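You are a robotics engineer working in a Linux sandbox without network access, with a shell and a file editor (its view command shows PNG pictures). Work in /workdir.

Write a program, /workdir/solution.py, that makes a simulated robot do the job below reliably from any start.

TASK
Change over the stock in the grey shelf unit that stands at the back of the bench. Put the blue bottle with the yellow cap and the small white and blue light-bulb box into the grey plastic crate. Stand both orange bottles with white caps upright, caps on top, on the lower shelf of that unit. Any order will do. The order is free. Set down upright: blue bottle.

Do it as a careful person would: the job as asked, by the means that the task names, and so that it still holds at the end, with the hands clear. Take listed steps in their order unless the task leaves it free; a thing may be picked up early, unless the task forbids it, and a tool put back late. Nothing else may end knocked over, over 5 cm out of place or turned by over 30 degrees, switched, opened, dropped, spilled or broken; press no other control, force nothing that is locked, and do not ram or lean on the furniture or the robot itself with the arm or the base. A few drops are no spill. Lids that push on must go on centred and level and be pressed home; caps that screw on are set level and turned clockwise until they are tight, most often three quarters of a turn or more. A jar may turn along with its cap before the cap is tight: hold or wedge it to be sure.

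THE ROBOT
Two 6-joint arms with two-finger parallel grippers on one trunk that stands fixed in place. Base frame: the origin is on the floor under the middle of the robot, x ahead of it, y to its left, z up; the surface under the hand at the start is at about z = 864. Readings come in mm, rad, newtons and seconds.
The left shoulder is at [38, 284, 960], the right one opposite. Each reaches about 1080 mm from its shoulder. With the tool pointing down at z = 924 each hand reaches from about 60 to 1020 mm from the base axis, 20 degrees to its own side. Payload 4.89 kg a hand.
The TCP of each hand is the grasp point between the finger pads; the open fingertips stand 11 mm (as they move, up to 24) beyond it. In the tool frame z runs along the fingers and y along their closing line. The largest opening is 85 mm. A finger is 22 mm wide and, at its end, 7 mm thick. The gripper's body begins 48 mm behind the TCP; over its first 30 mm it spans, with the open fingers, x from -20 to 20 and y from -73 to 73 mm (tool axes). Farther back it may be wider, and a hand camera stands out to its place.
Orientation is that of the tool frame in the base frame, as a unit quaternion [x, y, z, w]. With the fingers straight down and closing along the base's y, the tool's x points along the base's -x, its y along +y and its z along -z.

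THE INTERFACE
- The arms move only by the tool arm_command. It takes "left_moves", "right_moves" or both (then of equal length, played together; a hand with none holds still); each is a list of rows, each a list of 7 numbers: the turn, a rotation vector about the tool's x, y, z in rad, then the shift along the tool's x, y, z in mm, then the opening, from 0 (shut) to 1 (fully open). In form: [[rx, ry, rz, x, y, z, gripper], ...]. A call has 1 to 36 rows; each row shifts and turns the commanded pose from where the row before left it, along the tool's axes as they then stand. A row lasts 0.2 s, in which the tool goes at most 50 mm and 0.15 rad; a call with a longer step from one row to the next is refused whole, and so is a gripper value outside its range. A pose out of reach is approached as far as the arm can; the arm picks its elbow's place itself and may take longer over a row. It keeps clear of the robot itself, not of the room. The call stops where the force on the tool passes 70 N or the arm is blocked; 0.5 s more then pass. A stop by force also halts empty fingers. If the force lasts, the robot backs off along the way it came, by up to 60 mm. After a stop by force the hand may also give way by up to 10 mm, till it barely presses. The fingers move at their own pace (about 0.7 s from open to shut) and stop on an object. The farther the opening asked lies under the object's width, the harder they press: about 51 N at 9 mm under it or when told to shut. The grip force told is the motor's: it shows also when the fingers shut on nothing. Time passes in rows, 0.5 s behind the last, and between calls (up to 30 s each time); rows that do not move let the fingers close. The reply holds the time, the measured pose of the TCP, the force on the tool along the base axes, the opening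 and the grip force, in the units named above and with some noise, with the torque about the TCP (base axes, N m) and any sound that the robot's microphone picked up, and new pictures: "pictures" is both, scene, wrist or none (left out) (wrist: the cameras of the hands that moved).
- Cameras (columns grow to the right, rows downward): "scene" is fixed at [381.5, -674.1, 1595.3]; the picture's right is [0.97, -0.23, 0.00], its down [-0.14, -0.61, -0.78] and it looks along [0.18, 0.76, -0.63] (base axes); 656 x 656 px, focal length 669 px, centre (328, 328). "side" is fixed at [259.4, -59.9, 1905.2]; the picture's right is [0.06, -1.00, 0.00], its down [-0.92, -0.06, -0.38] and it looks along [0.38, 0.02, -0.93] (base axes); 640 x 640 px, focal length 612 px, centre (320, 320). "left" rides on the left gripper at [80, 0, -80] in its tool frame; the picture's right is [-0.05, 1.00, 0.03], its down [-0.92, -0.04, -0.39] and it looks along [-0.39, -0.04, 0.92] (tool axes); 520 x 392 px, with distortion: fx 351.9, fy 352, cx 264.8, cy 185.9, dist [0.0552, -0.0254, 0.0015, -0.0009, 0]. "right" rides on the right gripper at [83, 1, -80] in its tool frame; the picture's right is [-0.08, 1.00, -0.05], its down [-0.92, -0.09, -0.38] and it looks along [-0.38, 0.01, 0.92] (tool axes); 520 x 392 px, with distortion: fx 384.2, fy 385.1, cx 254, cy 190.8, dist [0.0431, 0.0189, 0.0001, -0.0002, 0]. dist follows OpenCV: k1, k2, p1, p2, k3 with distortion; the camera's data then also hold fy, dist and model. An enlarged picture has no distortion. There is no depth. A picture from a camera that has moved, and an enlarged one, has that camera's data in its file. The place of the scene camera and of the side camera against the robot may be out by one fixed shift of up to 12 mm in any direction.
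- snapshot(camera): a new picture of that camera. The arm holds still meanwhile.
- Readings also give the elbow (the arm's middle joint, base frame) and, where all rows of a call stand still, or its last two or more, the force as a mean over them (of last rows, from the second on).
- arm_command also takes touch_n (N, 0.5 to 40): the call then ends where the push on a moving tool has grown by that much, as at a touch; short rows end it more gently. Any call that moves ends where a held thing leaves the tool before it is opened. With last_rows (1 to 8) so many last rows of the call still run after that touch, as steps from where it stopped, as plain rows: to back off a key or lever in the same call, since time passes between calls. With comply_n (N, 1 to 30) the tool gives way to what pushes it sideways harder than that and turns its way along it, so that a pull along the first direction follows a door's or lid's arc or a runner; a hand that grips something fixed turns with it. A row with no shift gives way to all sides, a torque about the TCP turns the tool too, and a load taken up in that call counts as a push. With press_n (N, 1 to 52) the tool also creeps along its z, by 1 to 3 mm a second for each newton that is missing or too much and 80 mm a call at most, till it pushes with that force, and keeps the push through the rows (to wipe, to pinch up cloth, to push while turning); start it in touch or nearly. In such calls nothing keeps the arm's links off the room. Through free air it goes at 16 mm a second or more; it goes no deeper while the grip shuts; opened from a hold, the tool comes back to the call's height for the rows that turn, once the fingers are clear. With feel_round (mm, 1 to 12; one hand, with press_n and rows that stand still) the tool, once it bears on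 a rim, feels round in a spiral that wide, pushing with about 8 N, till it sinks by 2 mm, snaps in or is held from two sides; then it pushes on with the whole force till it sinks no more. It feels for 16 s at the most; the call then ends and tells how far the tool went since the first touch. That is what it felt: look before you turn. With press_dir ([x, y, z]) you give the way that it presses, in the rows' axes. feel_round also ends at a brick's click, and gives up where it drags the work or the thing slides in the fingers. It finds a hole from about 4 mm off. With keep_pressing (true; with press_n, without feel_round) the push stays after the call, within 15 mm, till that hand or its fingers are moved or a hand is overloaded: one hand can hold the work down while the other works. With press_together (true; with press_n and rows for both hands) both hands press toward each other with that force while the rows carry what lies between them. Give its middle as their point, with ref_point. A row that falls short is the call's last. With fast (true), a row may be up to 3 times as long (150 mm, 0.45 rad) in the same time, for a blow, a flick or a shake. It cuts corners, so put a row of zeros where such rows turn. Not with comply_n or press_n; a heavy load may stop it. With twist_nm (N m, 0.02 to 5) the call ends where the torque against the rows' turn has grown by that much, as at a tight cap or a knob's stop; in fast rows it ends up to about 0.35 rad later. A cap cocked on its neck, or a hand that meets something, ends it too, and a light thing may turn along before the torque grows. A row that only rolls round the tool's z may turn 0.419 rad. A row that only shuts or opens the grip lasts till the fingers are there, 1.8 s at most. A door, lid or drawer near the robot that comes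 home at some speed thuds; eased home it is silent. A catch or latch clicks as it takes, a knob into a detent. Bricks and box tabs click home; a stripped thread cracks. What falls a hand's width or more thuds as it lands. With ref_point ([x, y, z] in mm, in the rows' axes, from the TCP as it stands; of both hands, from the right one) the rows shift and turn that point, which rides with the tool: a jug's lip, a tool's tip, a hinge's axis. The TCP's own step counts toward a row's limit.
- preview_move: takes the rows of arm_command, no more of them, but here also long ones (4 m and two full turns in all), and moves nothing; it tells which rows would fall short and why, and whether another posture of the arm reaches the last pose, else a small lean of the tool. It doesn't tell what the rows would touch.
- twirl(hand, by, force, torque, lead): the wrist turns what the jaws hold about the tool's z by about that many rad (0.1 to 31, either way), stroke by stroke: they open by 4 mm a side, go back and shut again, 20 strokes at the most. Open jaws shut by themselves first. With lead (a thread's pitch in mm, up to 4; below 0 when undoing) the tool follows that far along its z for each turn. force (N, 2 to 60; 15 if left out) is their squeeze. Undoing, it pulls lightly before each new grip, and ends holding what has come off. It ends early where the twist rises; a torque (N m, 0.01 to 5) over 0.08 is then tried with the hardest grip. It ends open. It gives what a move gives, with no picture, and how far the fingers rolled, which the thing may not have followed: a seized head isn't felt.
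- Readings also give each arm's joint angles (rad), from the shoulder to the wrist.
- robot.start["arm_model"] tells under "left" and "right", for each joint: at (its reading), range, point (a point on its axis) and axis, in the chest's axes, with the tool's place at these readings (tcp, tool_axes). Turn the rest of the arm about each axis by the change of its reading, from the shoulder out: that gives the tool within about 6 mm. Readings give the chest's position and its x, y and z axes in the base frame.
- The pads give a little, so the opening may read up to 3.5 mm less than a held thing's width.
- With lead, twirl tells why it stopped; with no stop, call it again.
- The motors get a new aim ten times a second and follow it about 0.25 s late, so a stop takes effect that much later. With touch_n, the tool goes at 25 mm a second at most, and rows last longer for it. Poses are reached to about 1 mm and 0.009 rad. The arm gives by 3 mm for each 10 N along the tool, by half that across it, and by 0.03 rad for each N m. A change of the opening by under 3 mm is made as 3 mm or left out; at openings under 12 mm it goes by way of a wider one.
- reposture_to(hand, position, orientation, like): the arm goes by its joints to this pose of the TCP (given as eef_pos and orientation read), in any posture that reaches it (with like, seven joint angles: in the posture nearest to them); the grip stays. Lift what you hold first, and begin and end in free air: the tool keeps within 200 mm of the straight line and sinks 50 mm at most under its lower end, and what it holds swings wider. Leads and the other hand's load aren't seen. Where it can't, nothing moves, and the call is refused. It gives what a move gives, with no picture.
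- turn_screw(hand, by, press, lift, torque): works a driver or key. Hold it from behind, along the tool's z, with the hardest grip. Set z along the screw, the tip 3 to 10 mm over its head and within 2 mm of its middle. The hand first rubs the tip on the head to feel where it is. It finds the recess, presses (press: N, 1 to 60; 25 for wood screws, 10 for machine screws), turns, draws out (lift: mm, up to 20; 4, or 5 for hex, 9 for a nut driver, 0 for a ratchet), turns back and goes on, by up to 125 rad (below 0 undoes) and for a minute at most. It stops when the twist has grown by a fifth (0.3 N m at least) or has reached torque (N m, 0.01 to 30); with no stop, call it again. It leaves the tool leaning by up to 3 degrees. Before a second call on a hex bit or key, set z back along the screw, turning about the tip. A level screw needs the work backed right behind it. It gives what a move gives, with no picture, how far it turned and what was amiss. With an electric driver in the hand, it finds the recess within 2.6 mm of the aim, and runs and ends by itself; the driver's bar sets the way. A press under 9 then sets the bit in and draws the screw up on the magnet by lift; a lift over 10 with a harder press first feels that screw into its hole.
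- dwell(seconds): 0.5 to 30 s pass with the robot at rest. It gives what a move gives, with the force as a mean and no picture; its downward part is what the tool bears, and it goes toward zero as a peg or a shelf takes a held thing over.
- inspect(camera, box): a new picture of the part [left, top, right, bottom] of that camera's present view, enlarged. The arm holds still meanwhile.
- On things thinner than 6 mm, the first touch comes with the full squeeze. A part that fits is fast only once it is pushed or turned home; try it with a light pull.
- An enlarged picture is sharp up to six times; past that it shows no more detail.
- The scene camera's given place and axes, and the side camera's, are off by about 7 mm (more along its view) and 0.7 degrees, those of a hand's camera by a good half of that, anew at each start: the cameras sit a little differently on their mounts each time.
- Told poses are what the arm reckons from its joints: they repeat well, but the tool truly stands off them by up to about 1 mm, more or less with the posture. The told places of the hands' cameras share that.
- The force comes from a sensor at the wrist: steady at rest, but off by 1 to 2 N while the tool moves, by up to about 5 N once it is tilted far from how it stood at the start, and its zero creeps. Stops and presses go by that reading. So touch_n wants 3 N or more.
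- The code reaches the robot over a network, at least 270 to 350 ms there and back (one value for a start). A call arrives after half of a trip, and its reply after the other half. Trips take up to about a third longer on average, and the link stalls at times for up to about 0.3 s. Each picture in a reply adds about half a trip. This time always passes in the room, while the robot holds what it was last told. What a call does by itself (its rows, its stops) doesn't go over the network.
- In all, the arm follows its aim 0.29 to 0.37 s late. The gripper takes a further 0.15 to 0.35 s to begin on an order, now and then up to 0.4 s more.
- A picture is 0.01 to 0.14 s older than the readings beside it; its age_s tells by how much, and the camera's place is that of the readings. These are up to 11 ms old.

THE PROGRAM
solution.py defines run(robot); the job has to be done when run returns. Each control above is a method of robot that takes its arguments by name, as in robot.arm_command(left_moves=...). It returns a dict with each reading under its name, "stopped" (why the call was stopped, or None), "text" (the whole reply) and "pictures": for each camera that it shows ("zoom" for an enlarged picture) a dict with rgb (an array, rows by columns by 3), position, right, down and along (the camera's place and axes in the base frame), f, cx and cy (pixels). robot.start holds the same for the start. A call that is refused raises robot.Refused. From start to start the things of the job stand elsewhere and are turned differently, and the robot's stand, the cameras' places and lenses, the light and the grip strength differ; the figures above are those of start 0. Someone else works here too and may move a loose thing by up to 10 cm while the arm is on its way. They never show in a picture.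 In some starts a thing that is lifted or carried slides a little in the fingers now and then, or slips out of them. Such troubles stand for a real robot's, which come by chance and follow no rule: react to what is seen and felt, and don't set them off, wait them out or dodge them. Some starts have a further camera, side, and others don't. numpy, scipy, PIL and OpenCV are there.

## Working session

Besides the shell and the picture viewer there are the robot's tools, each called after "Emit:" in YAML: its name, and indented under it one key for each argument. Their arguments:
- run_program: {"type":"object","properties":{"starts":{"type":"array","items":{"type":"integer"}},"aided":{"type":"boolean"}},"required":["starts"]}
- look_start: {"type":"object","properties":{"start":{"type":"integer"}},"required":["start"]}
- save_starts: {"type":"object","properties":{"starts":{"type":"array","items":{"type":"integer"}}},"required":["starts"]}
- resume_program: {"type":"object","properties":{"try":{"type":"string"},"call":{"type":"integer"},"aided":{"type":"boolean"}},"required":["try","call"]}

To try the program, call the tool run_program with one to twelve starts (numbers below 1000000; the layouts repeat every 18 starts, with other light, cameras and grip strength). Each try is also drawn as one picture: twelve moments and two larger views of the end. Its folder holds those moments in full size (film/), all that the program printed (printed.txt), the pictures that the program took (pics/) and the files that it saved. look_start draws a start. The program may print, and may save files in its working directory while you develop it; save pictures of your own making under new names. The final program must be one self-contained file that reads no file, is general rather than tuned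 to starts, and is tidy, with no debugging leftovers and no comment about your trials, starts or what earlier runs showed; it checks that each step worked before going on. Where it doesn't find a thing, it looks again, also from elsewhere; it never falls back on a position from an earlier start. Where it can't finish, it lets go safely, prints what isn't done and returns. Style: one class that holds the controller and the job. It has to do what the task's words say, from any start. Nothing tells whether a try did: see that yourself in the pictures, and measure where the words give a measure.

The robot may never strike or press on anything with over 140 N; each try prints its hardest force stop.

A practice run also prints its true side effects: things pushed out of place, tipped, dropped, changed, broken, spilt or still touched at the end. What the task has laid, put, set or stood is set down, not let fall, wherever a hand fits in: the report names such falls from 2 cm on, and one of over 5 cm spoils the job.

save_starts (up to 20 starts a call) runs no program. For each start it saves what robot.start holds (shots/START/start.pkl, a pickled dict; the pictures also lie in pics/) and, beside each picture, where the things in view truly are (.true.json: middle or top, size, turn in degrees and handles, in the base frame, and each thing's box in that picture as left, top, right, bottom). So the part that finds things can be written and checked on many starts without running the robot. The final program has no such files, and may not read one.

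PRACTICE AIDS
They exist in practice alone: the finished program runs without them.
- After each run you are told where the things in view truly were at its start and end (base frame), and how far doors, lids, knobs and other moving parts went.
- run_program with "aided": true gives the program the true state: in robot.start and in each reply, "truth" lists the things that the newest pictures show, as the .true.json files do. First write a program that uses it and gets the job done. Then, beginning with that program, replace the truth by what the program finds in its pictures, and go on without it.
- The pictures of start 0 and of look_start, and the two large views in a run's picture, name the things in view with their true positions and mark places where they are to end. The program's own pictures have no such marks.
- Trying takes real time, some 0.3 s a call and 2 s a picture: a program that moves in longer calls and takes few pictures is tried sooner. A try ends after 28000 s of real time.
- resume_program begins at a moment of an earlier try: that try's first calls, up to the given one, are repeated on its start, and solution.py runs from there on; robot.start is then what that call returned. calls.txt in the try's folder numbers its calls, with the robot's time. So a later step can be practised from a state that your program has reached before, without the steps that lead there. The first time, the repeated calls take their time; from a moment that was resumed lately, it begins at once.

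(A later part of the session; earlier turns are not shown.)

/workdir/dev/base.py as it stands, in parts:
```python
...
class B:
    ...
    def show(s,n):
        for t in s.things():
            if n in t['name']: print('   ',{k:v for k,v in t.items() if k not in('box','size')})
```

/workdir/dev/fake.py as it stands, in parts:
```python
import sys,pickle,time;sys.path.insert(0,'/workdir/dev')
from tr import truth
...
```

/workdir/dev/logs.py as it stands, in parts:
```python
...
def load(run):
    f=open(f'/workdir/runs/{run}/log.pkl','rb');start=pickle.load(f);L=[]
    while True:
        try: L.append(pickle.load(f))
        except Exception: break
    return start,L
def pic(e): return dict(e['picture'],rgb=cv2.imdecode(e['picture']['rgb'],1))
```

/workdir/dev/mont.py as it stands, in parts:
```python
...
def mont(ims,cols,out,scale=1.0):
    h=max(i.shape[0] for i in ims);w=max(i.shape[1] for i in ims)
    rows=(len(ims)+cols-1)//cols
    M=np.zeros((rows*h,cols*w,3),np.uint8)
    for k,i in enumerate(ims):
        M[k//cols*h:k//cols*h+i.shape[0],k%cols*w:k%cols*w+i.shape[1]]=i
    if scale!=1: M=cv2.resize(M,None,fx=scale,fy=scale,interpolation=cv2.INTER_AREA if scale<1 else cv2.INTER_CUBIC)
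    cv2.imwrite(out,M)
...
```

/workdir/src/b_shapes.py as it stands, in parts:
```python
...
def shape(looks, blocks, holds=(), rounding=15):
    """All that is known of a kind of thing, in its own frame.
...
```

```bash
cd /workdir && cat src/f_job.py src/g_tail.py
```

```text
    # ---- Choosing grasps and places ----

    def upright(self, name):
        return self.poses[name][2, 2] > np.cos(10 * DEG)

    def done(self, name):
        if name in self.missing:
            return False
        if name in CLEANERS:
            x, y, z = placed(inverse(self.poses[SHELF]), self.poses[name][:3, 3])
            return self.upright(name) and abs(x) < 55 and abs(y) < 285 and abs(z - SHELF_TOP) < 15
        x, y, z = placed(inverse(self.poses[CRATE]), self.middle(name))
        return (name == BULB or self.upright(name)) and abs(x) < 140 and abs(y) < 110 and z < 130

    def to_do(self):
        """What is not yet in place, in the order of work: the crate is cleared first and the shelf filled last."""
        lying = [name for name in CLEANERS if name in self.poses and not self.upright(name)]
        return [name for name in dict.fromkeys([*lying, BULB, GEL, *CLEANERS]) if not self.done(name)]

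    def ways_to_hold(self, hand, name, hold):
        """The states in which the jaws close squarely on a hold."""
        pose = self.poses[name]
        if hold.axis is None and self.upright(name):
            headings = np.arange(24) * 15 * DEG
        elif hold.axis is None:
            headings = heading_of(pose[:3, 2]) + np.array([0, np.pi])
        elif abs(pose[2, hold.axis]) < .3:
            headings = heading_of(pose[:3, hold.axis]) + np.array([.5, -.5]) * np.pi
        else:
            headings = []
        pitches = np.array([0, 8, 16, 30, 38, 45, 60, 75, 90, 98, 106]) * DEG
        return unwound(hand, backed(grid(*placed(pose, hold.point)[:, None], headings, pitches), PAD_MIDDLE))

    def grasps(self, hand, name):
        """The grasps that a hand has room for: the best three for each hold and pitch.

        In a tight place the hand may come a little to one side or turned; its jaws then set the thing straight."""
        others, itself = self.obstacles(hand, [name]), solids_of(self.poses[name], SHAPES[name].blocks)
        for hold in SHAPES[name].holds:
            skews = [(0, 0, 0), (8, 0, -1), (-8, 0, -1)]
            if hold.axis is not None and self.upright(name):
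                skews += [(0, 14 * DEG, -3), (0, -14 * DEG, -3)]
            squares = np.repeat(self.ways_to_hold(hand, name, hold), len(skews), 0)
            aside, turn, merits = np.resize(skews, (len(squares), 3)).T
            states = squares + np.c_[aside[:, None] * level(squares[:, 3] + np.pi / 2), turn, 0 * turn]
            opening = min(hold.width + 30, FULL_OPENING)
            fits = self.room(hand, opening, itself)(states).min(1) > 1.5
            squares, states, merits = squares[fits], states[fits], merits[fits]
            room = self.room(hand, opening, others)
            gaps = np.array([room(near).min(1) for near in (states, states + (HOVER + 5) * RISE, backed(states, 40))])
            free = gaps[:2].min(0) > 2
            merits = merits + hold.merit + np.average(comfort(gaps), 0, (3, 2, 1)) + gaps.sum(0) / 500
            for pitch in np.unique(states[free, 4]):
                alike = np.flatnonzero(free & (states[:, 4] == pitch))
                for best in alike[np.argsort(-merits[alike])[:3]]:
                    yield SimpleNamespace(
                        name=name, hand=hand, hold=hold, opening=opening, merit=merits[best], state=states[best],
                        square=squares[best], grip=inverse(tool_pose(squares[best])) @ self.poses[name])

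    def places_for(self, name, final):
        """Points where a thing could stand and their merits: where it belongs, or on the bench meanwhile."""
        if not final:
            points = grid(np.arange(-540, -180, 45), np.arange(-600, 250, 45), [0])
            return placed(self.poses[SHELF], points), -25 - norm(points - (-400, -100, 0)) / 100
        if name in CLEANERS:
            points = grid((-25, -5), np.arange(-240, 241, 20), [SHELF_TOP])
            return placed(self.poses[SHELF], points), points[:, 0] / 40
        points = grid(np.arange(-100, 101, 25), np.arange(-70, 71, 35), [CRATE_FLOOR])
        return placed(self.poses[CRATE], points), (abs(points[:, 0]) - 100) / 50

    def choose_spot(self, grasp, final, near):
        """The best state in which to set down what a grasp holds, with its merit, or None."""
        hand, name = grasp.hand, grasp.name
        ups = np.vstack([grasp.grip[:3, :3].T, -grasp.grip[:3, :3].T]) if name == BULB else grasp.grip[None, :3, 2]
        up = ups[np.argmax(ups @ tool_pose(near)[2, :3])]
        pitch = np.arctan2(-up[2], -up[0])
        points, merits = self.places_for(name, final)
        for other, pose in self.poses.items():
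            if other != name and not (final and other in (SHELF, CRATE)):
                distance = distance_to(solids_of(pose, SHAPES[other].blocks), points + 30 * UP)
                merits -= np.maximum(160 - distance, 0) / (6 if other in self.to_do() else 25)
        turns = grid([0], [0], [0], np.arange(24) * 15 * DEG, [pitch])
        corners = placed(tool_pose(turns) @ grasp.grip, SHAPES[name].corners)
        turns[:, :3] = -np.c_[corners[..., :2].mean(1), corners[..., 2].min(1)]
        states = unwound(hand, (np.pad(points, ((0, 0), (0, 2)))[:, None] + turns).reshape(-1, 5))
        merits = np.repeat(merits, len(turns)) - apart(states, near) / 200 + (apart(states, near) < 12)
        reachable = arm_at(hand, states).spare > 10
        states, merits = states[reachable], merits[reachable]

        solids = self.obstacles(hand, [name])
        centres, radii = placed(grasp.grip, SHAPES[name].balls[:, :3]), SHAPES[name].balls[:, 3]
        raised = centres + up * np.maximum(0, 30 - (centres @ up - radii + turns[0, 2]))[:, None]
        gaps = (distance_to(solids, placed(tool_pose(states), raised)) - radii).min(1)
        room = self.room(hand, grasp.opening, solids)
        for height in (0, HOVER + 5):
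            open_still = gaps > 4
            gaps[open_still] = np.minimum(gaps[open_still], room(states[open_still] + height * RISE).min(1))
        if not np.any(gaps > 4):
            return None
        merits = np.where(gaps > 4, merits + comfort(gaps), -np.inf)
        return SimpleNamespace(state=states[merits.argmax()], merit=merits.max())

    def lift_path(self, grasp):
        """The way up from a grasp. A lying bottle is first raised about its foot, which bears half its weight."""
        path = grasp.state[None]
        axis = self.poses[grasp.name][:3, 2]
        solids = self.obstacles(grasp.hand, [grasp.name])
        if grasp.hold.axis is None and axis[2] < .3:
            closing = level(grasp.state[3] + np.pi / 2)
            angles = np.arange(0, 46, 1.5)[:, None] * DEG * np.sign(np.cross(axis, UP) @ closing)
            heel = self.poses[grasp.name][:3, 3] - 20 * UP
            places = placed(make_pose(heel, angles * closing), grasp.state[:3] - heel)
            path = np.c_[places + abs(angles) * 8 * UP, grasp.state[3:] + angles * (0, 1)]
            gaps = self.room(grasp.hand, grasp.hold.width, solids)(path).min(1)
            free = gaps > np.minimum(np.arange(len(path)), 20)
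            path = path[:max(1, np.argmin(np.r_[free, False]))]
        ends = path[-1] + grid((0, -4, 4), (0, -4, 4), [HOVER], [0], [0])
        gaps = self.room(grasp.hand, grasp.hold.width, solids, grasp)(ends).min(1)
        return np.vstack([path, between(path[-1], ends[np.minimum(gaps, HOVER - 2).argmax()], 3)])

    def plan(self, name):
        """The best grasp on a thing, judged with the set-down that follows it, or None."""
        grasps = sorted((grasp for hand in HANDS for grasp in self.grasps(hand, name)), key=lambda g: -g.merit)
        for final in (True, False):
            options = list(islice(((grasp, spot) for grasp in grasps
                                   if (spot := self.choose_spot(grasp, final, grasp.state))), 24))
            for grasp, spot in sorted(options, key=lambda pair: -pair[0].merit - pair[1].merit)[:4]:
                room = self.room(grasp.hand, grasp.hold.width, self.obstacles(grasp.hand, [name]), grasp)
                if self.route(room, self.lift_path(grasp)[-1], spot.state + HOVER * RISE) is not None:
                    grasp.merit += spot.merit
                    return grasp
        return None

    def next_grasp(self):
        """The first thing to do that is easy; failing that the easiest, or else a neighbour that is in the way."""
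        waiting = [name for name in self.to_do() if name not in self.missing]
        neighbours = [name for name in STOCK if self.done(name)
                      and any(norm(self.middle(name) - self.middle(other)) < 170 for other in waiting)]
        for names in (waiting, neighbours):
            plans = []
            for grasp in filter(None, map(self.plan, names)):
                if grasp.merit > -22:
                    return grasp
                plans.append(grasp)
            if plans:
                return max(plans, key=lambda grasp: grasp.merit)
        return None

    # ---- Picking and placing ----

    def check_grip(self):
        hand, hold, name = self.load.hand, self.load.hold, self.load.name
        if self.reading[hand + "_grip_width"] < hold.width / 4 or self.reading[hand + "_grip_force"] < 1.5:
            self.load = None
            self.missing.add(name)
            raise RuntimeError(f"the {name} is not in the hand")

    def pick(self, grasp):
        """Closes in on a thing, looking afresh at each step, then grips and lifts it."""
        hand, name = grasp.hand, grasp.name
        for distance in (130, 50, 0):
            station = backed(grasp.state, distance)
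            room = self.room(hand, grasp.opening, self.obstacles(hand, [name]))(station[None]).min()
            if distance and room < distance / 8:
                continue
            if room < -2:
                raise RuntimeError(f"there is no room to take the {name}")
            if self.openings[hand] != grasp.opening:
                self.set_jaws(hand, grasp.opening)
            self.move(hand, station, **({} if distance else {"touch_n": 10}))
            self.observe(self.look([hand] + (self.fixed_cameras if distance else [])))
            squares = self.ways_to_hold(hand, name, grasp.hold)
            offsets = apart(squares, grasp.square)
            if name in self.missing or offsets.min(initial=np.inf) > (25 if distance else 12):
                raise RuntimeError(f"the {name} is not where it was")
            shift = squares[offsets.argmin()] - grasp.square
            grasp.state, grasp.square = grasp.state + shift, grasp.square + shift
        self.move(hand, grasp.state, touch_n=10)
        self.set_jaws(hand, grasp.hold.width + 6)
        for opening in grasp.hold.squeezes:
            self.set_jaws(hand, opening)
            if self.reading[hand + "_grip_force"] > 5:
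                break
        grasp.grip = inverse(tool_pose(grasp.square)) @ self.poses[name]
        path = self.lift_path(grasp)
        self.load = grasp
        self.check_grip()
        stopped = self.follow(hand, path, 8)
        self.check_grip()
        if stopped:
            raise RuntimeError(stopped)

    def carry(self, final):
        """Brings the load to just over a free spot, seeing on the way how it sits in the hand."""
        hand = self.load.hand
        target = self.state(hand)
        for _ in range(8):
            self.check_grip()
            self.observe(self.look([hand, *self.fixed_cameras]))
            spot = self.choose_spot(self.load, final, target)
            if spot is None:
                raise RuntimeError(f"there is no place for the {self.load.name} as it is held")
            target = spot.state
            to_go = apart(self.state(hand), target + HOVER * RISE)
            if to_go < 12:
                return
            self.move(hand, target + HOVER * RISE, stop_short=170 if to_go > 260 else 0)
        raise RuntimeError(f"the {self.load.name} does not come to rest in the hand")

    def set_down(self, depth=HOVER + 20):
        """Lowers the load until its support takes the weight."""
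        hand = self.load.hand
        lowest = self.state(hand) - depth * RISE
        hanging = self.weigh(hand)
        for _ in range(4):
            touched = self.follow(hand, np.linspace(self.state(hand), lowest, 10), 1.5, touch_n=3)
            self.check_grip()
            if not touched:
                break
            if any(hanging - self.weigh(hand, sink=1) > 2 for _ in range(3)):
                return
        raise RuntimeError(f"the {self.load.name} met no support")

    def let_go(self):
        """Opens the jaws by degrees and draws the hand clear."""
        grasp, self.load = self.load, None
        for opening in (self.reading[grasp.hand + "_grip_width"] + 6, grasp.opening):
            self.set_jaws(grasp.hand, opening)
        self.withdraw(grasp.hand)

    def withdraw(self, hand):
        """Draws an empty hand back along its fingers as far as is free, then on to where it has room."""
        room, state = self.present_room(hand), self.state(hand)
        line = between(state, backed(state, 120), 5)
        gaps = room(line).min(1)
        free = gaps > np.minimum(np.maximum.accumulate(gaps) - 2, 20)
        line = line[:np.argmin(np.r_[free, False])]
        stopped = self.follow(hand, np.vstack([line, self.way_out(room, line[-1], 30)]))
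        if stopped:
            raise RuntimeError(stopped)

    # ---- The job ----

    def look_round(self, hand, sights):
        """Views from a hand of each (point, turn from the arm's line to it, pitch, distance)."""
        views = []
        for target, turn, pitch, distance in sights:
            heading = heading_of(target - arm_at(hand, self.state(hand)).corners[0]) + turn * DEG
            state = self.viewpoint(hand, target, heading, pitch * DEG, distance)
            if state is not None and self.attempt(self.move, hand, state):
                views += self.look([hand])
        self.stand_aside(hand)
        return views

    def tour(self):
        """Views from both hands of the shelf and of the bench before it."""
        shelf, middle, side = placed(self.poses[SHELF], np.array([(0, 0, 170), (-380, 0, 60), (-450, -430, 80)]))
        sights = [(side, 0, 90, 550), (middle, -40, 90, 480), (middle, 40, 105, 480), (shelf, 0, 45, 500)]
        return [view for hand in HANDS for view in self.look_round(hand, sights)]

    def survey(self):
        """Finds the shelf unit and everything round it, and learns how the cameras really sit."""
        for hand in HANDS:
            self.stand_aside(hand)
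        views = self.look(self.cameras)
        self.locate(SHELF, views)
        if SHELF in self.missing:
            raise RuntimeError("the shelf unit is nowhere to be seen")
        views += self.tour() + self.look(self.fixed_cameras)
        self.calibrate(views)
        self.surveyed = True

    def take_stock(self):
        """Looks at everything, and looks for what is missing: first where it last was, then everywhere."""
        self.observe(self.look(self.fixed_cameras))

    def transfer(self, grasp):
        self.pick(grasp)
        for final in (True, True, False):
            if self.load and self.attempt(self.carry, final) and self.attempt(self.set_down):
                break
        else:
            if self.load:
                self.attempt(self.set_down, 400)
        if self.load:
            self.let_go()
            self.observe(self.look([grasp.hand, *self.fixed_cameras]))

    def attempt(self, step, *arguments):
        """Runs a step and tells whether it worked."""
        try:
            step(*arguments)
        except (RuntimeError, self.robot.Refused) as trouble:
            print(f"{step.__name__}: {trouble}")
            return False
        return True

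    def run(self):
        if self.attempt(self.survey):
            for _ in range(14):
                self.attempt(self.take_stock)
                grasp = self.next_grasp()
                if grasp is None:
                    break
                if not self.attempt(self.transfer, grasp):
                    self.attempt(self.withdraw, grasp.hand)
                self.attempt(self.stand_aside, grasp.hand)
        print("Not done: " + ", ".join(self.to_do()) if self.to_do() else "The stock is changed over.")


def run(robot):
    Changeover(robot).run()
```

```bash
cd /workdir && cat dev/v0.py dev/logs.py dev/wrap.py dev/build.sh dev/base.py dev/mont.py
```

```text
class V:
    def __init__(self):
        self.mounts = {c: np.eye(4) for c in ("left", "right", "scene", "side")}
    def make_view(self, camera, picture):
        told = make_pose(picture["position"])
        told[:3, :3] = np.column_stack([picture[axis] for axis in ("right", "down", "along")])
        rgb = picture["rgb"].astype(np.float32)
        robot=np.full(rgb.shape[:2], np.inf, np.float32)
        if camera in HANDS: robot[280:,:160]=1;robot[280:,390:]=1
        return SimpleNamespace(camera=camera, told=inverse(told), focal=picture["f"],
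                               centre=np.array([picture["cx"], picture["cy"]], np.float32) - .5,
                               rgb=cv2.GaussianBlur(rgb, (0, 0), .8), robot=robot)
    def into(self, view):
        return self.mounts[view.camera] @ view.told
    @staticmethod
    def pixels(view, points):
        return view.centre + view.focal * points[..., :2] / np.maximum(points[..., 2:], 1)
    def lookup(self, view, points):
        u, v = np.moveaxis(np.rint(self.pixels(view, points)).astype(np.int32), -1, 0)
        height, width = view.robot.shape
        inside = (u > 1) & (u < width - 2) & (v > 1) & (v < height - 2) & (points[..., 2] > 15)
        u, v = u * inside, v * inside
        return v, u, inside & (view.robot[v, u] > points[..., 2])
    def depth(self, view, rays, things):
        nearest = np.full(len(rays), np.inf)
        for thing in things:
            back = inverse(self.into(view) @ thing.pose)
            slope = 1 / (turned(back, rays).T + 1e-9)
            for low, high in thing.shape.blocks - back[:3, 3]:
                one, other = low[:, None] * slope, high[:, None] * slope
                enter, leave = np.minimum(one, other).max(0), np.maximum(one, other).min(0)
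                nearest = np.where((enter < leave) & (enter > 0), np.minimum(nearest, enter), nearest)
        return nearest
    @staticmethod
    def contour(rows, poses):
        eye = -np.einsum("...ji,...j->...i", poses[..., :3, :3], poses[..., :3, 3])
        one = eye @ rows[:, 6:9].T - (rows[:, 0:3] * rows[:, 6:9]).sum(1)
        other = eye @ rows[:, 9:12].T - (rows[:, 3:6] * rows[:, 9:12]).sum(1)
        part = (abs(one) / (abs(one) + abs(other) + 1e-9))[..., None]
        points = placed(poses, rows[:, 0:3] + part * (rows[:, 3:6] - rows[:, 0:3]))
        normals = turned(poses, rows[:, 6:9] + part * (rows[:, 9:12] - rows[:, 6:9]))
        return points, normals[..., :2], one * other < 0
    def visible(self, thing, view):
        rows = thing.shape.outline
        points, normals, on = self.contour(rows, self.into(view) @ thing.pose)
        on &= self.lookup(view, points)[2]
        hiding = [t for t in self.things if t is not thing or t.shape.surface is None]
        on[on] = self.depth(view, points[on] / points[on, 2:], hiding) > points[on, 2] - 14
        return points[on], unit(normals[on]), rows[on, 12].astype(int)
    def edges(self, thing, view, reach):
        points, normals, colours = self.visible(thing, view)
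        if len(points) < 8:
            return None
        scale = view.focal / np.median(points[:, 2])
        span = int(np.clip(reach * scale, 3, 45))
        steps = np.arange(-span - 2, span + 3)
        spots = self.pixels(view, points)[:, None] + steps[:, None] * normals[:, None]
        sideways = (normals[:, ::-1] * [1, -1])[:, None]
        strip = sum(cv2.remap(view.rgb, (spots + shift * sideways).astype(np.float32), None,
                              cv2.INTER_LINEAR, borderMode=cv2.BORDER_REPLICATE) for shift in (-2, 0, 2)) / 3
        fall = -np.gradient(np.einsum("nkc,nc->nk", strip, CONTRAST[colours]), axis=1)
        fall = np.maximum(fall, -fall * np.select([colours == GREY, colours == WHITE], [1, .3])[:, None])
        before, here, after = fall[:, :-2], fall[:, 1:-1], fall[:, 2:]
        peaks = here / (here + 4) * ((here >= before) & (here > after) & (here > .8))
        exact = steps[1:-1] + np.clip((after - before) / (2 * (2 * here - before - after) + 1e-6), -.5, .5)
        soft = np.max([maximum_filter1d(peaks, 2 * k + 1, axis=1) * np.exp(-(k / (1 + span / 6)) ** 2)
                       for k in range(2 + span // 3)], 0)
        shifts = grid(*[np.linspace(-span, span, 21)] * 2)
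        shifts = shifts[np.linalg.norm(shifts, axis=1) <= span]
        index = np.arange(len(points))
        votes = soft[index, np.rint(shifts @ normals.T).astype(int) + span + 1].mean(1)
        shift = shifts[np.argmax(votes * (1 - .15 * (shifts ** 2).sum(1) / span ** 2))]
        weight = peaks * np.exp(-((exact - (normals @ shift)[:, None]) / (1.5 + span / 3)) ** 2)
        best = weight.argmax(1)
        return SimpleNamespace(points=points, normals=normals, offset=exact[index, best],
                               weight=weight[index, best], scale=scale, colours=colours)
    def fit(self, things, views, reaches, cameras=()):
        size = 6 * (len(things) + len(cameras))
        spread = [t.spread for t in things] + [[.007]*3+[4]*3 if c in HANDS else [.013]*3+[12]*3 for c in cameras]
        prior = np.diag(np.concatenate(spread) ** -2.0)
        total = np.concatenate([np.zeros(6 * len(things))] + [np.r_[turn_of(self.mounts[c]), self.mounts[c][:3, 3]] for c in cameras])
        for reach in reaches:
            slopes, offsets, weights = [], [], []
            for (number, thing), view in product(enumerate(things), views):
                found = self.edges(thing, view, reach)
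                if found is None:
                    continue
                x = found.points
                pull = np.c_[found.normals, -(found.normals * x[:, :2]).sum(1) / x[:, 2]] * view.focal / x[:, 2:]
                back = inverse(self.into(view) @ thing.pose)
                slope = np.zeros((len(x), size // 6, 6))
                slope[:, number] = np.c_[np.cross(placed(back, x), turned(back, pull)), turned(back, pull)]
                if view.camera in cameras:
                    slope[:, len(things) + cameras.index(view.camera)] = np.c_[np.cross(x, pull), pull]
                noise = np.hypot(.6, .6 * found.scale)
                slopes.append(slope.reshape(-1, size) / noise)
                offsets.append(found.offset / noise)
                weights.append(found.weight * min(1, 40 / len(x)))
            slope, offset, weight = np.vstack(slopes), np.concatenate(offsets), np.concatenate(weights)
            trust = weight
            for tolerance in (6, 3, 2, 1.5, 1.5):
                step = np.linalg.solve(slope.T * trust @ slope + prior, slope.T @ (trust * offset) - prior @ total)
                trust = weight / (1 + ((offset - slope @ step) / tolerance) ** 2) ** 2
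            total += step
            moves = make_pose(step.reshape(-1, 6)[:, 3:], step.reshape(-1, 6)[:, :3])
            for thing, move in zip(things, moves):
                thing.pose = thing.pose @ move
            for camera, move in zip(cameras, moves[len(things):]):
                self.mounts[camera] = move @ self.mounts[camera]
def draw(S,view,things,s=2,reach=3):
    im=(255*(np.clip(view.rgb[...,::-1],0,255)/255)**.75).astype('uint8');im=cv2.resize(im,None,fx=s,fy=s,interpolation=cv2.INTER_CUBIC)
    for t in things:
        e=S.edges(t,view,reach)
        if e is None: continue
        for p,n,o,w in zip(S.pixels(view,e.points),e.normals,e.offset,e.weight):
            a=tuple(((p+.5)*s*16-8).astype(int));b=tuple(((p+.5+n*o)*s*16-8).astype(int))
            if w>.05: cv2.line(im,a,b,(0,0,255),1,cv2.LINE_AA,4)
            cv2.circle(im,a,20,(0,255,0) if w>.05 else (255,0,255),-1,cv2.LINE_AA,4)
    return im
import pickle,cv2
def load(run):
    f=open(f'/workdir/runs/{run}/log.pkl','rb');start=pickle.load(f);L=[]
    while True:
        try: L.append(pickle.load(f))
        except Exception: break
    return start,L
def pic(e): return dict(e['picture'],rgb=cv2.imdecode(e['picture']['rgb'],1))


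# ================= development wrapper =================
import pickle, time
np.set_printoptions(suppress=True, precision=1, linewidth=200)
AIDED_MODE = @AIDED@
sd = lambda s: np.r_[s[:3], s[3:] / DEG].round().astype(int)
lp = lambda *a: level_pose(np.array([*a[:3], a[3] * DEG]))
TNAME = {'bathroom cleaner bottle': 'O', 'battery box': BATTERIES, 'boxed bulb': BULB, 'grey tote': CRATE, 'toilet gel bottle': GEL}
def true_poses(T, old):
    T = T['things'] if isinstance(T, dict) else T
    P = {}
    for t in T:
        if t['name'] == 'lower display shelf': P[SHELF] = lp(*(np.array(t['top']) - 70 * UP), t['yaw'] + 90)
        k = TNAME.get(t['name'])
        if not k: continue
        c = np.array(t['centre'])
        if k == 'O':
            k = CLEANERS[t['tilt'] > 45]
            if all(n in old for n in CLEANERS): k = min(CLEANERS, key=lambda n: norm(placed(old[n], 113 * UP) - c))
        if 'yaw' not in t:
            if k in old: P[k] = old[k].copy(); P[k][:3, 3] += c - placed(old[k], SHAPES[k].middle)
            else:
                q = np.array(t['corners']); q = q[q[:, 2] < q[:, 2].mean()]; d = q[1:] - q[0]
                P[k] = lp(*(c - 57.5 * UP), heading_of(d[norm(d[:, :2]).argmin()]) / DEG)
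            continue
        pose = lp(*c, t['yaw']) @ make_pose(turn=(-t['tilt'] * DEG * (t['tilt'] > 60), 0, 0))
        caps = [np.array(u['centre']) - c for u in T if u['name'] == t['name'].replace('bottle', 'cap') and u is not t]
        caps = [d for d in caps if abs(norm(d) - 101.5) < 4]
        if caps and t['tilt'] > 0:
            z = unit(caps[0]); x = level(np.array(t['yaw'] * DEG)); x = unit(x - z * (x @ z)); pose = pose_from_axes(x, np.cross(z, x), z, c)
        elif t['tilt'] > 0 and k in old: pose[:3, :3] = old[k][:3, :3]
        P[k] = pose @ make_pose((0, 0, -t['size'][2] / 2))
    return P
class Tap:
    def __init__(s, r): s.r = r; s.start = r.start; s.Refused = r.Refused; s.n = 0; s.truth = None
    def __getattr__(s, k):
        def f(**a):
            rep = getattr(s.r, k)(**a); s.n += 1
            if 'truth' in rep and k == 'inspect': s.truth = rep['truth']
            if rep.get('stopped') and not a.get('touch_n', 9) < 5: print(f'   #{s.n} STOP', rep['stopped'][:150])
            for line in rep['text'].split('\n'):
                if 'sound' in line or 'heard' in line or 'thud' in line or 'short by' in line: print(f'   #{s.n}', line[:150])
            return rep
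        return f
class Dev(Changeover):
    def make_view(s, camera, picture):
        tp = true_poses(s.robot.truth, s.poses) if s.robot.truth else {}
        pic = dict(picture, rgb=cv2.imencode('.png', picture['rgb'])[1])
        pickle.dump(dict(camera=camera, picture=pic, reading={k: v for k, v in s.reading.items() if k not in ('pictures', 'truth')}, truth=tp, raw=s.robot.truth, poses=dict(s.poses), mounts=dict(s.mounts), missing=set(s.missing),
                         load=s.load and dict(name=s.load.name, hand=s.load.hand, grip=s.load.grip), call=s.robot.n, group=s.group, surveyed=s.surveyed), s.file); s.file.flush()
        v = SimpleNamespace() if AIDED_MODE else super().make_view(camera, picture)
        v.truth = tp
        return v
    def look(s, cameras):
        s.group += 1
        return super().look(cameras)
    def diff(s, n, a, b):
        pt = s.load.hold.point if s.load and s.load.name == n else SHAPES[n].middle
        dy = (heading_of(b[:3, 0]) - heading_of(a[:3, 0])) / DEG; m = 90 if n == BULB else 180
        return placed(b, pt) - placed(a, pt), np.arccos(np.clip(a[:3, 2] @ b[:3, 2], -1, 1)) / DEG, (dy + m / 2) % m - m / 2
    def observe(s, views):
        old = dict(s.poses); tp = {}; was = set(s.missing)
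        for v in views: tp.update(v.truth)
        if AIDED_MODE:
            s.poses.update(tp); s.missing -= set(tp)
            if s.load: s.load.grip = inverse(s.tool(s.load.hand)) @ s.poses[s.load.name]
        else: super().observe(views)
        if was != s.missing: print(f'   g{s.group} missing', s.missing)
        for tag, ref, lim in (('moved', old, 3), ('ERROR', tp, 4)):
            for n in ref:
                if n in s.poses:
                    d, a, y = s.diff(n, ref[n], s.poses[n])
                    if norm(d) > lim or a > lim - 1 or abs(y) > 5: print(f'   g{s.group} #{s.robot.n} {tag} {n[:7]}{"*" if s.load and s.load.name == n else ""} {d} tilt {a:.1f} yaw {y:.0f}')
    def locate(s, name, views, *a):
        if AIDED_MODE: s.observe(views)
        else: return super().locate(name, views, *a)
    def calibrate(s, views):
        if AIDED_MODE: return s.observe(views)
        super().calibrate(views)
        for n, p in s.poses.items(): print('  ', n, s.middle(n), round(heading_of(p[:3, 0]) / DEG), round(np.arccos(min(1, p[2, 2])) / DEG))
    def transfer(s, g):
        print(f'#{s.robot.n} g{s.group} t{s.reading["t"]:.0f} {g.name[:7]} {g.hand} {g.hold.point} {sd(g.state)} m{g.merit:.0f} skew {sd(g.state - g.square)[:4]}')
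        super().transfer(g)
    def pick(s, g):
        super().pick(g); print(f'   lifted #{s.robot.n} w', s.reading[g.hand + '_grip_width'], 'N', s.reading[g.hand + '_grip_force'])
    def set_down(s, *a):
        h = s.load.hand; z = s.state(h)[2]; f = s.reading[h + '_ft_force']; n = s.robot.n
        try: super().set_down(*a)
        finally: print(f'   set down #{s.robot.n} ({s.robot.n - n}) {sd(s.state(h))} dz {s.state(h)[2] - z:.1f} dF {np.subtract(s.reading[h + "_ft_force"], f)} w', s.reading[h + '_grip_width'])
def run(robot):
    j = Dev(Tap(robot)); j.group = 0; j.file = open('log.pkl', 'wb'); t = time.time(); c = time.process_time()
    pickle.dump(robot.start, j.file)
    try: j.run()
    finally: j.file.close(); print(f'calls {j.robot.n} robot {j.reading["t"]:.0f} real {time.time() - t:.0f} cpu {time.process_time() - c:.0f}')
#!/bin/bash
# usage: build.sh final|dev|aided
cd /workdir
cat src/[a-f]_*.py > solution.py
case $1 in
 final) cat src/g_tail.py >> solution.py;;
 dev) sed 's/@AIDED@/False/' dev/wrap.py >> solution.py;;
 aided) sed 's/@AIDED@/True/' dev/wrap.py >> solution.py;;
esac
python3 -c "import ast;ast.parse(open('/workdir/solution.py').read())" && wc -l solution.py
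import numpy as np, pickle, time
from scipy.spatial.transform import Rotation as Rot
def frame(h,p):
    h,p=np.radians(h),np.radians(p)
    z=np.array([np.cos(p)*np.cos(h),np.cos(p)*np.sin(h),-np.sin(p)]);y=np.array([-np.sin(h),np.cos(h),0])
    return np.column_stack([np.cross(y,z),y,z])
class B:
    def __init__(s,robot):
        s.r=robot;s.last=robot.start;s.grip=dict(left=1.,right=1.);s.T=robot.start.get('truth',[])
        s.hp={'left':(0,90),'right':(0,90)}
    def pose(s,h): return np.array(s.last[h+'_eef_pos']),Rot.from_quat(s.last[h+'_orientation']).as_matrix()
    def cmd(s,**k):
        s.last=s.r.arm_command(**k)
        if s.last['stopped']: print('STOP',s.last['stopped'])
        if s.last.get('truth'): s.T=s.last['truth']
        return s.last
    def go(s,h,*wps,step=40,rs=0.13,**k):
        p,R=s.pose(h);rows=[];cur=np.r_[p,s.hp[h]]
        for w in wps:
            w=np.array(w,float);n=int(max(np.linalg.norm(w[:3]-cur[:3])/step,np.radians(np.linalg.norm(w[3:]-cur[3:]))/rs))+1
            for i in range(1,n+1):
                q=cur+(w-cur)*i/n;R2=frame(*q[3:])
                rows.append([*map(float,Rot.from_matrix(R.T@R2).as_rotvec()),*map(float,R.T@(q[:3]-p)),s.grip[h]]);p,R=q[:3],R2
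            cur=w
        s.hp[h]=tuple(cur[3:])
        pics=k.pop('pictures',None)
        for i in range(0,len(rows),36):
            kk=dict(k)
            if pics and i+36>=len(rows): kk['pictures']=pics
            if s.cmd(**{h+'_moves':rows[i:i+36]},**kk)['stopped']: break
        p2,R2=s.pose(h)
        print(h,'go',cur.round(),'err',(p2-p).round(1),np.degrees(Rot.from_matrix(R.T@R2).as_rotvec()).round(2),'q',s.last[h+'_joint angles'],'F',s.last[h+'_ft_force'],'M',s.last[h+'_moment'],'w',s.last[h+'_grip_width'],s.last[h+'_grip_force'],'t',s.last['t'])
    def jaw(s,h,g,**k):
        s.grip[h]=g; s.cmd(**{h+'_moves':[[0,0,0,0,0,0,g]]*3},**k)
        print(h,'jaw',g,s.last[h+'_eef_pos'],'F',s.last[h+'_ft_force'],'M',s.last[h+'_moment'],'w',s.last[h+'_grip_width'],s.last[h+'_grip_force'])
    def things(s):
        T=s.T
        return T['things'] if isinstance(T,dict) else T
    def show(s,n):
        for t in s.things():
            if n in t['name']: print('   ',{k:v for k,v in t.items() if k not in('box','size')})
import sys,cv2,numpy as np
def mont(ims,cols,out,scale=1.0):
    h=max(i.shape[0] for i in ims);w=max(i.shape[1] for i in ims)
    rows=(len(ims)+cols-1)//cols
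    M=np.zeros((rows*h,cols*w,3),np.uint8)
    for k,i in enumerate(ims):
        M[k//cols*h:k//cols*h+i.shape[0],k%cols*w:k%cols*w+i.shape[1]]=i
    if scale!=1: M=cv2.resize(M,None,fx=scale,fy=scale,interpolation=cv2.INTER_AREA if scale<1 else cv2.INTER_CUBIC)
    cv2.imwrite(out,M)
if __name__=='__main__':
    out=sys.argv[1];cols=int(sys.argv[2]);sc=float(sys.argv[3])
    ims=[]
    for f in sys.argv[4:]:
        i=cv2.imread(f);cv2.putText(i,f[-30:],(5,20),0,0.6,(0,255,255),2);ims.append(i)
    mont(ims,cols,out,sc)
```

```bash
cd /workdir && cat > dev/show.py <<'EOF'
import sys,cv2,numpy as np
sys.path.insert(0,'/workdir/dev')
from logs import *;from mont import mont
run=sys.argv[1];g0,g1=int(sys.argv[2]),int(sys.argv[3])
st,L=load(run)
ims=[]
for i,e in enumerate(L):
    if g0<=e['group']<=g1:
        im=pic(e)['rgb'][...,::-1].copy();print(i,e['group'],e['camera'],im.shape,round(e['picture']['f']))
        im=cv2.resize(im,(480,int(480*im.shape[0]/im.shape[1])),interpolation=cv2.INTER_AREA)
        cv2.putText(im,f"{i} g{e['group']} {e['camera']}",(5,20),0,.6,(0,255,255),2);ims.append(im)
mont(ims,4,'/workdir/pics/show.png')
EOF
python3 dev/show.py 009_start100 1 11
```

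```text
0 1 scene (656, 656, 3) 782
1 1 right (392, 520, 3) 385
2 1 left (392, 520, 3) 360
3 1 side (640, 640, 3) 615
4 2 left (392, 520, 3) 360
5 3 left (392, 520, 3) 360
6 4 left (392, 520, 3) 360
7 5 left (392, 520, 3) 360
8 6 right (392, 520, 3) 385
9 7 right (392, 520, 3) 385
10 8 right (392, 520, 3) 385
11 9 right (392, 520, 3) 385
12 10 scene (656, 656, 3) 782
13 10 side (640, 640, 3) 615
14 11 scene (656, 656, 3) 782
15 11 side (640, 640, 3) 615
```

View /workdir/pics/show.png

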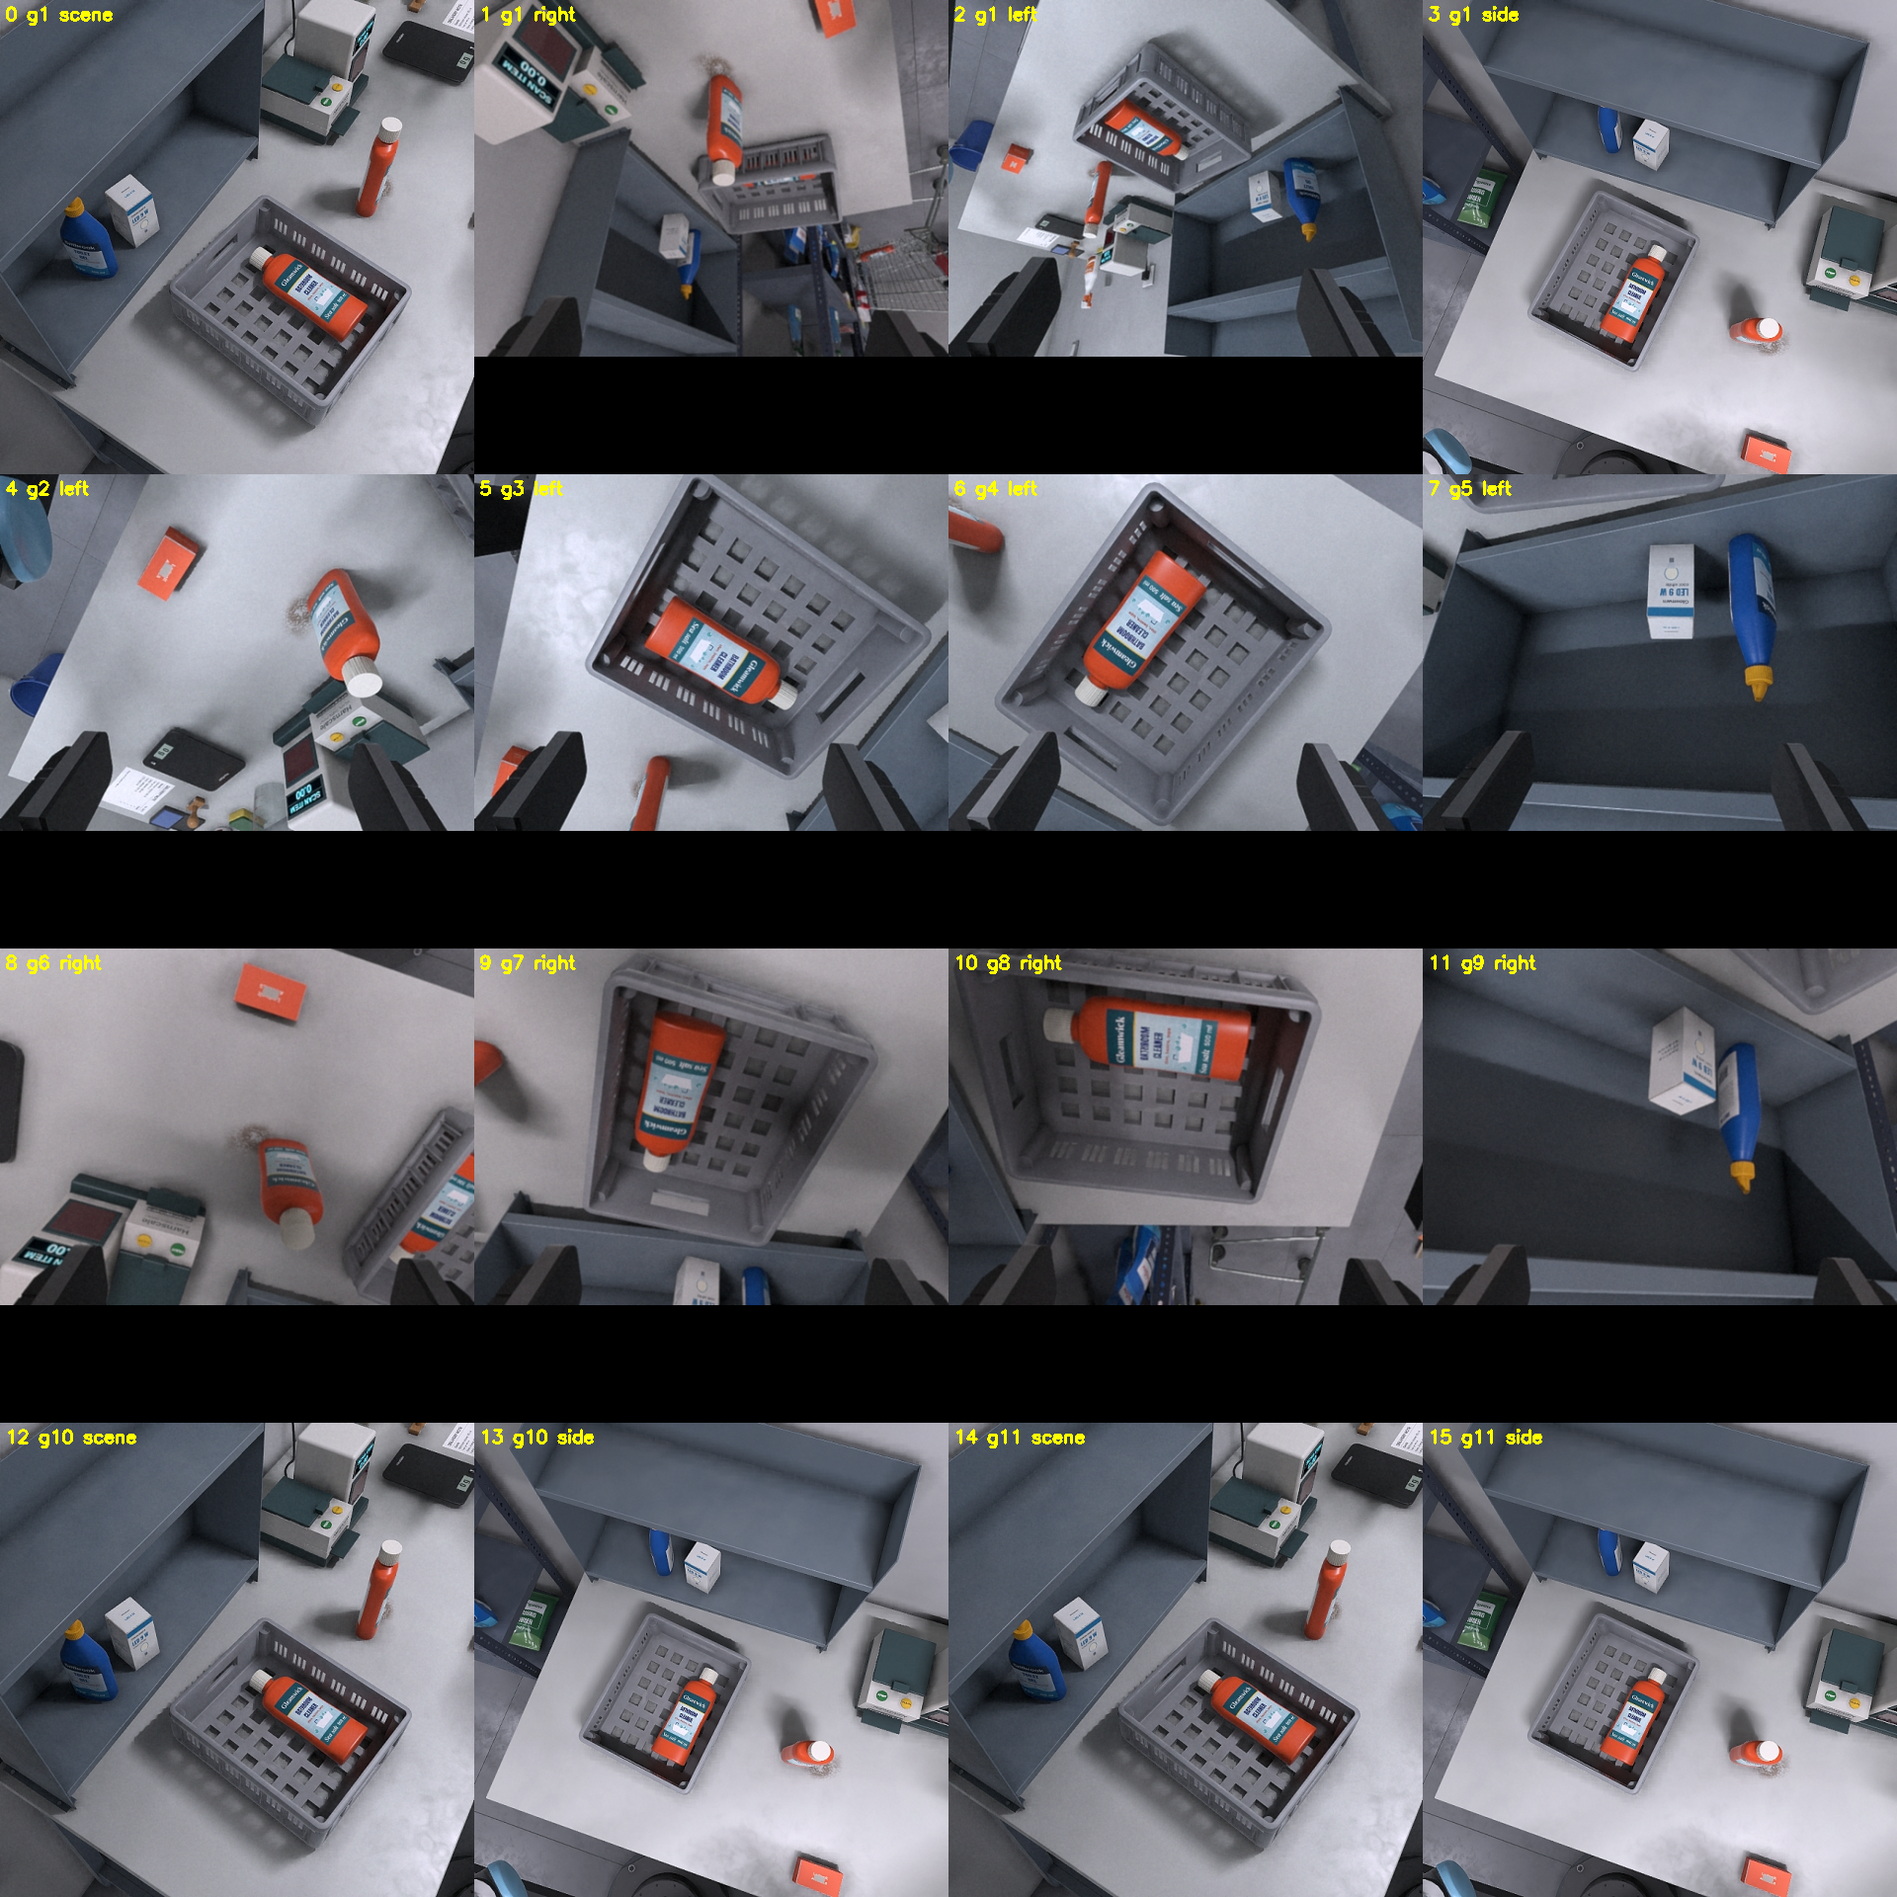

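```bash
cd /workdir && python3 dev/show.py 009_start100 12 19 | tr '\n' ';' && python3 - <<'EOF'
import cv2
i=cv2.imread('/workdir/pics/show.png');cv2.imwrite('/workdir/pics/show.png',cv2.resize(i,None,fx=.75,fy=.75,interpolation=cv2.INTER_AREA))
EOF
python3 - <<'EOF'
import json,glob,collections
S=collections.defaultdict(set)
for f in glob.glob('/workdir/shots/*/pics/*.true.json'):
    T=json.load(open(f)); T=T['things'] if isinstance(T,dict) else T
    for t in T:
        if any(k in t['name'] for k in('cleaner','gel','bulb','tote','display','battery')): S[t['name']].add(tuple(t.get('size',())))
for k,v in S.items(): print(k,sorted(v)[:8])
EOF
```

```text
16 12 left (392, 520, 3) 360;17 12 scene (656, 656, 3) 782;18 12 side (640, 640, 3) 615;19 13 left (392, 520, 3) 360;20 13 scene (656, 656, 3) 782;21 13 side (640, 640, 3) 615;22 14 left (392, 520, 3) 360;23 15 left (392, 520, 3) 360;24 15 scene (656, 656, 3) 782;25 15 side (640, 640, 3) 615;26 16 left (392, 520, 3) 360;27 16 scene (656, 656, 3) 782;28 16 side (640, 640, 3) 615;29 17 left (392, 520, 3) 360;30 17 scene (656, 656, 3) 782;31 17 side (640, 640, 3) 615;32 18 left (392, 520, 3) 360;33 18 scene (656, 656, 3) 782;34 18 side (640, 640, 3) 615;35 19 scene (656, 656, 3) 782;36 19 side (640, 640, 3) 615;bathroom cleaner bottle [(86.0, 45.0, 226.0)]
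lower display shelf [(580.0, 150.0)]
boxed bulb [(60.0, 60.0, 115.0)]
tote [(292.0, 232.0)]
toilet gel bottle [(80.0, 45.0, 188.0)]
bathroom cleaner cap [(37.0, 37.0, 30.0)]
grey tote [(330.0, 270.0, 110.0)]
battery box [(95.0, 52.0, 40.0)]
toilet gel cap [(30.0, 30.0, 41.0)]
```

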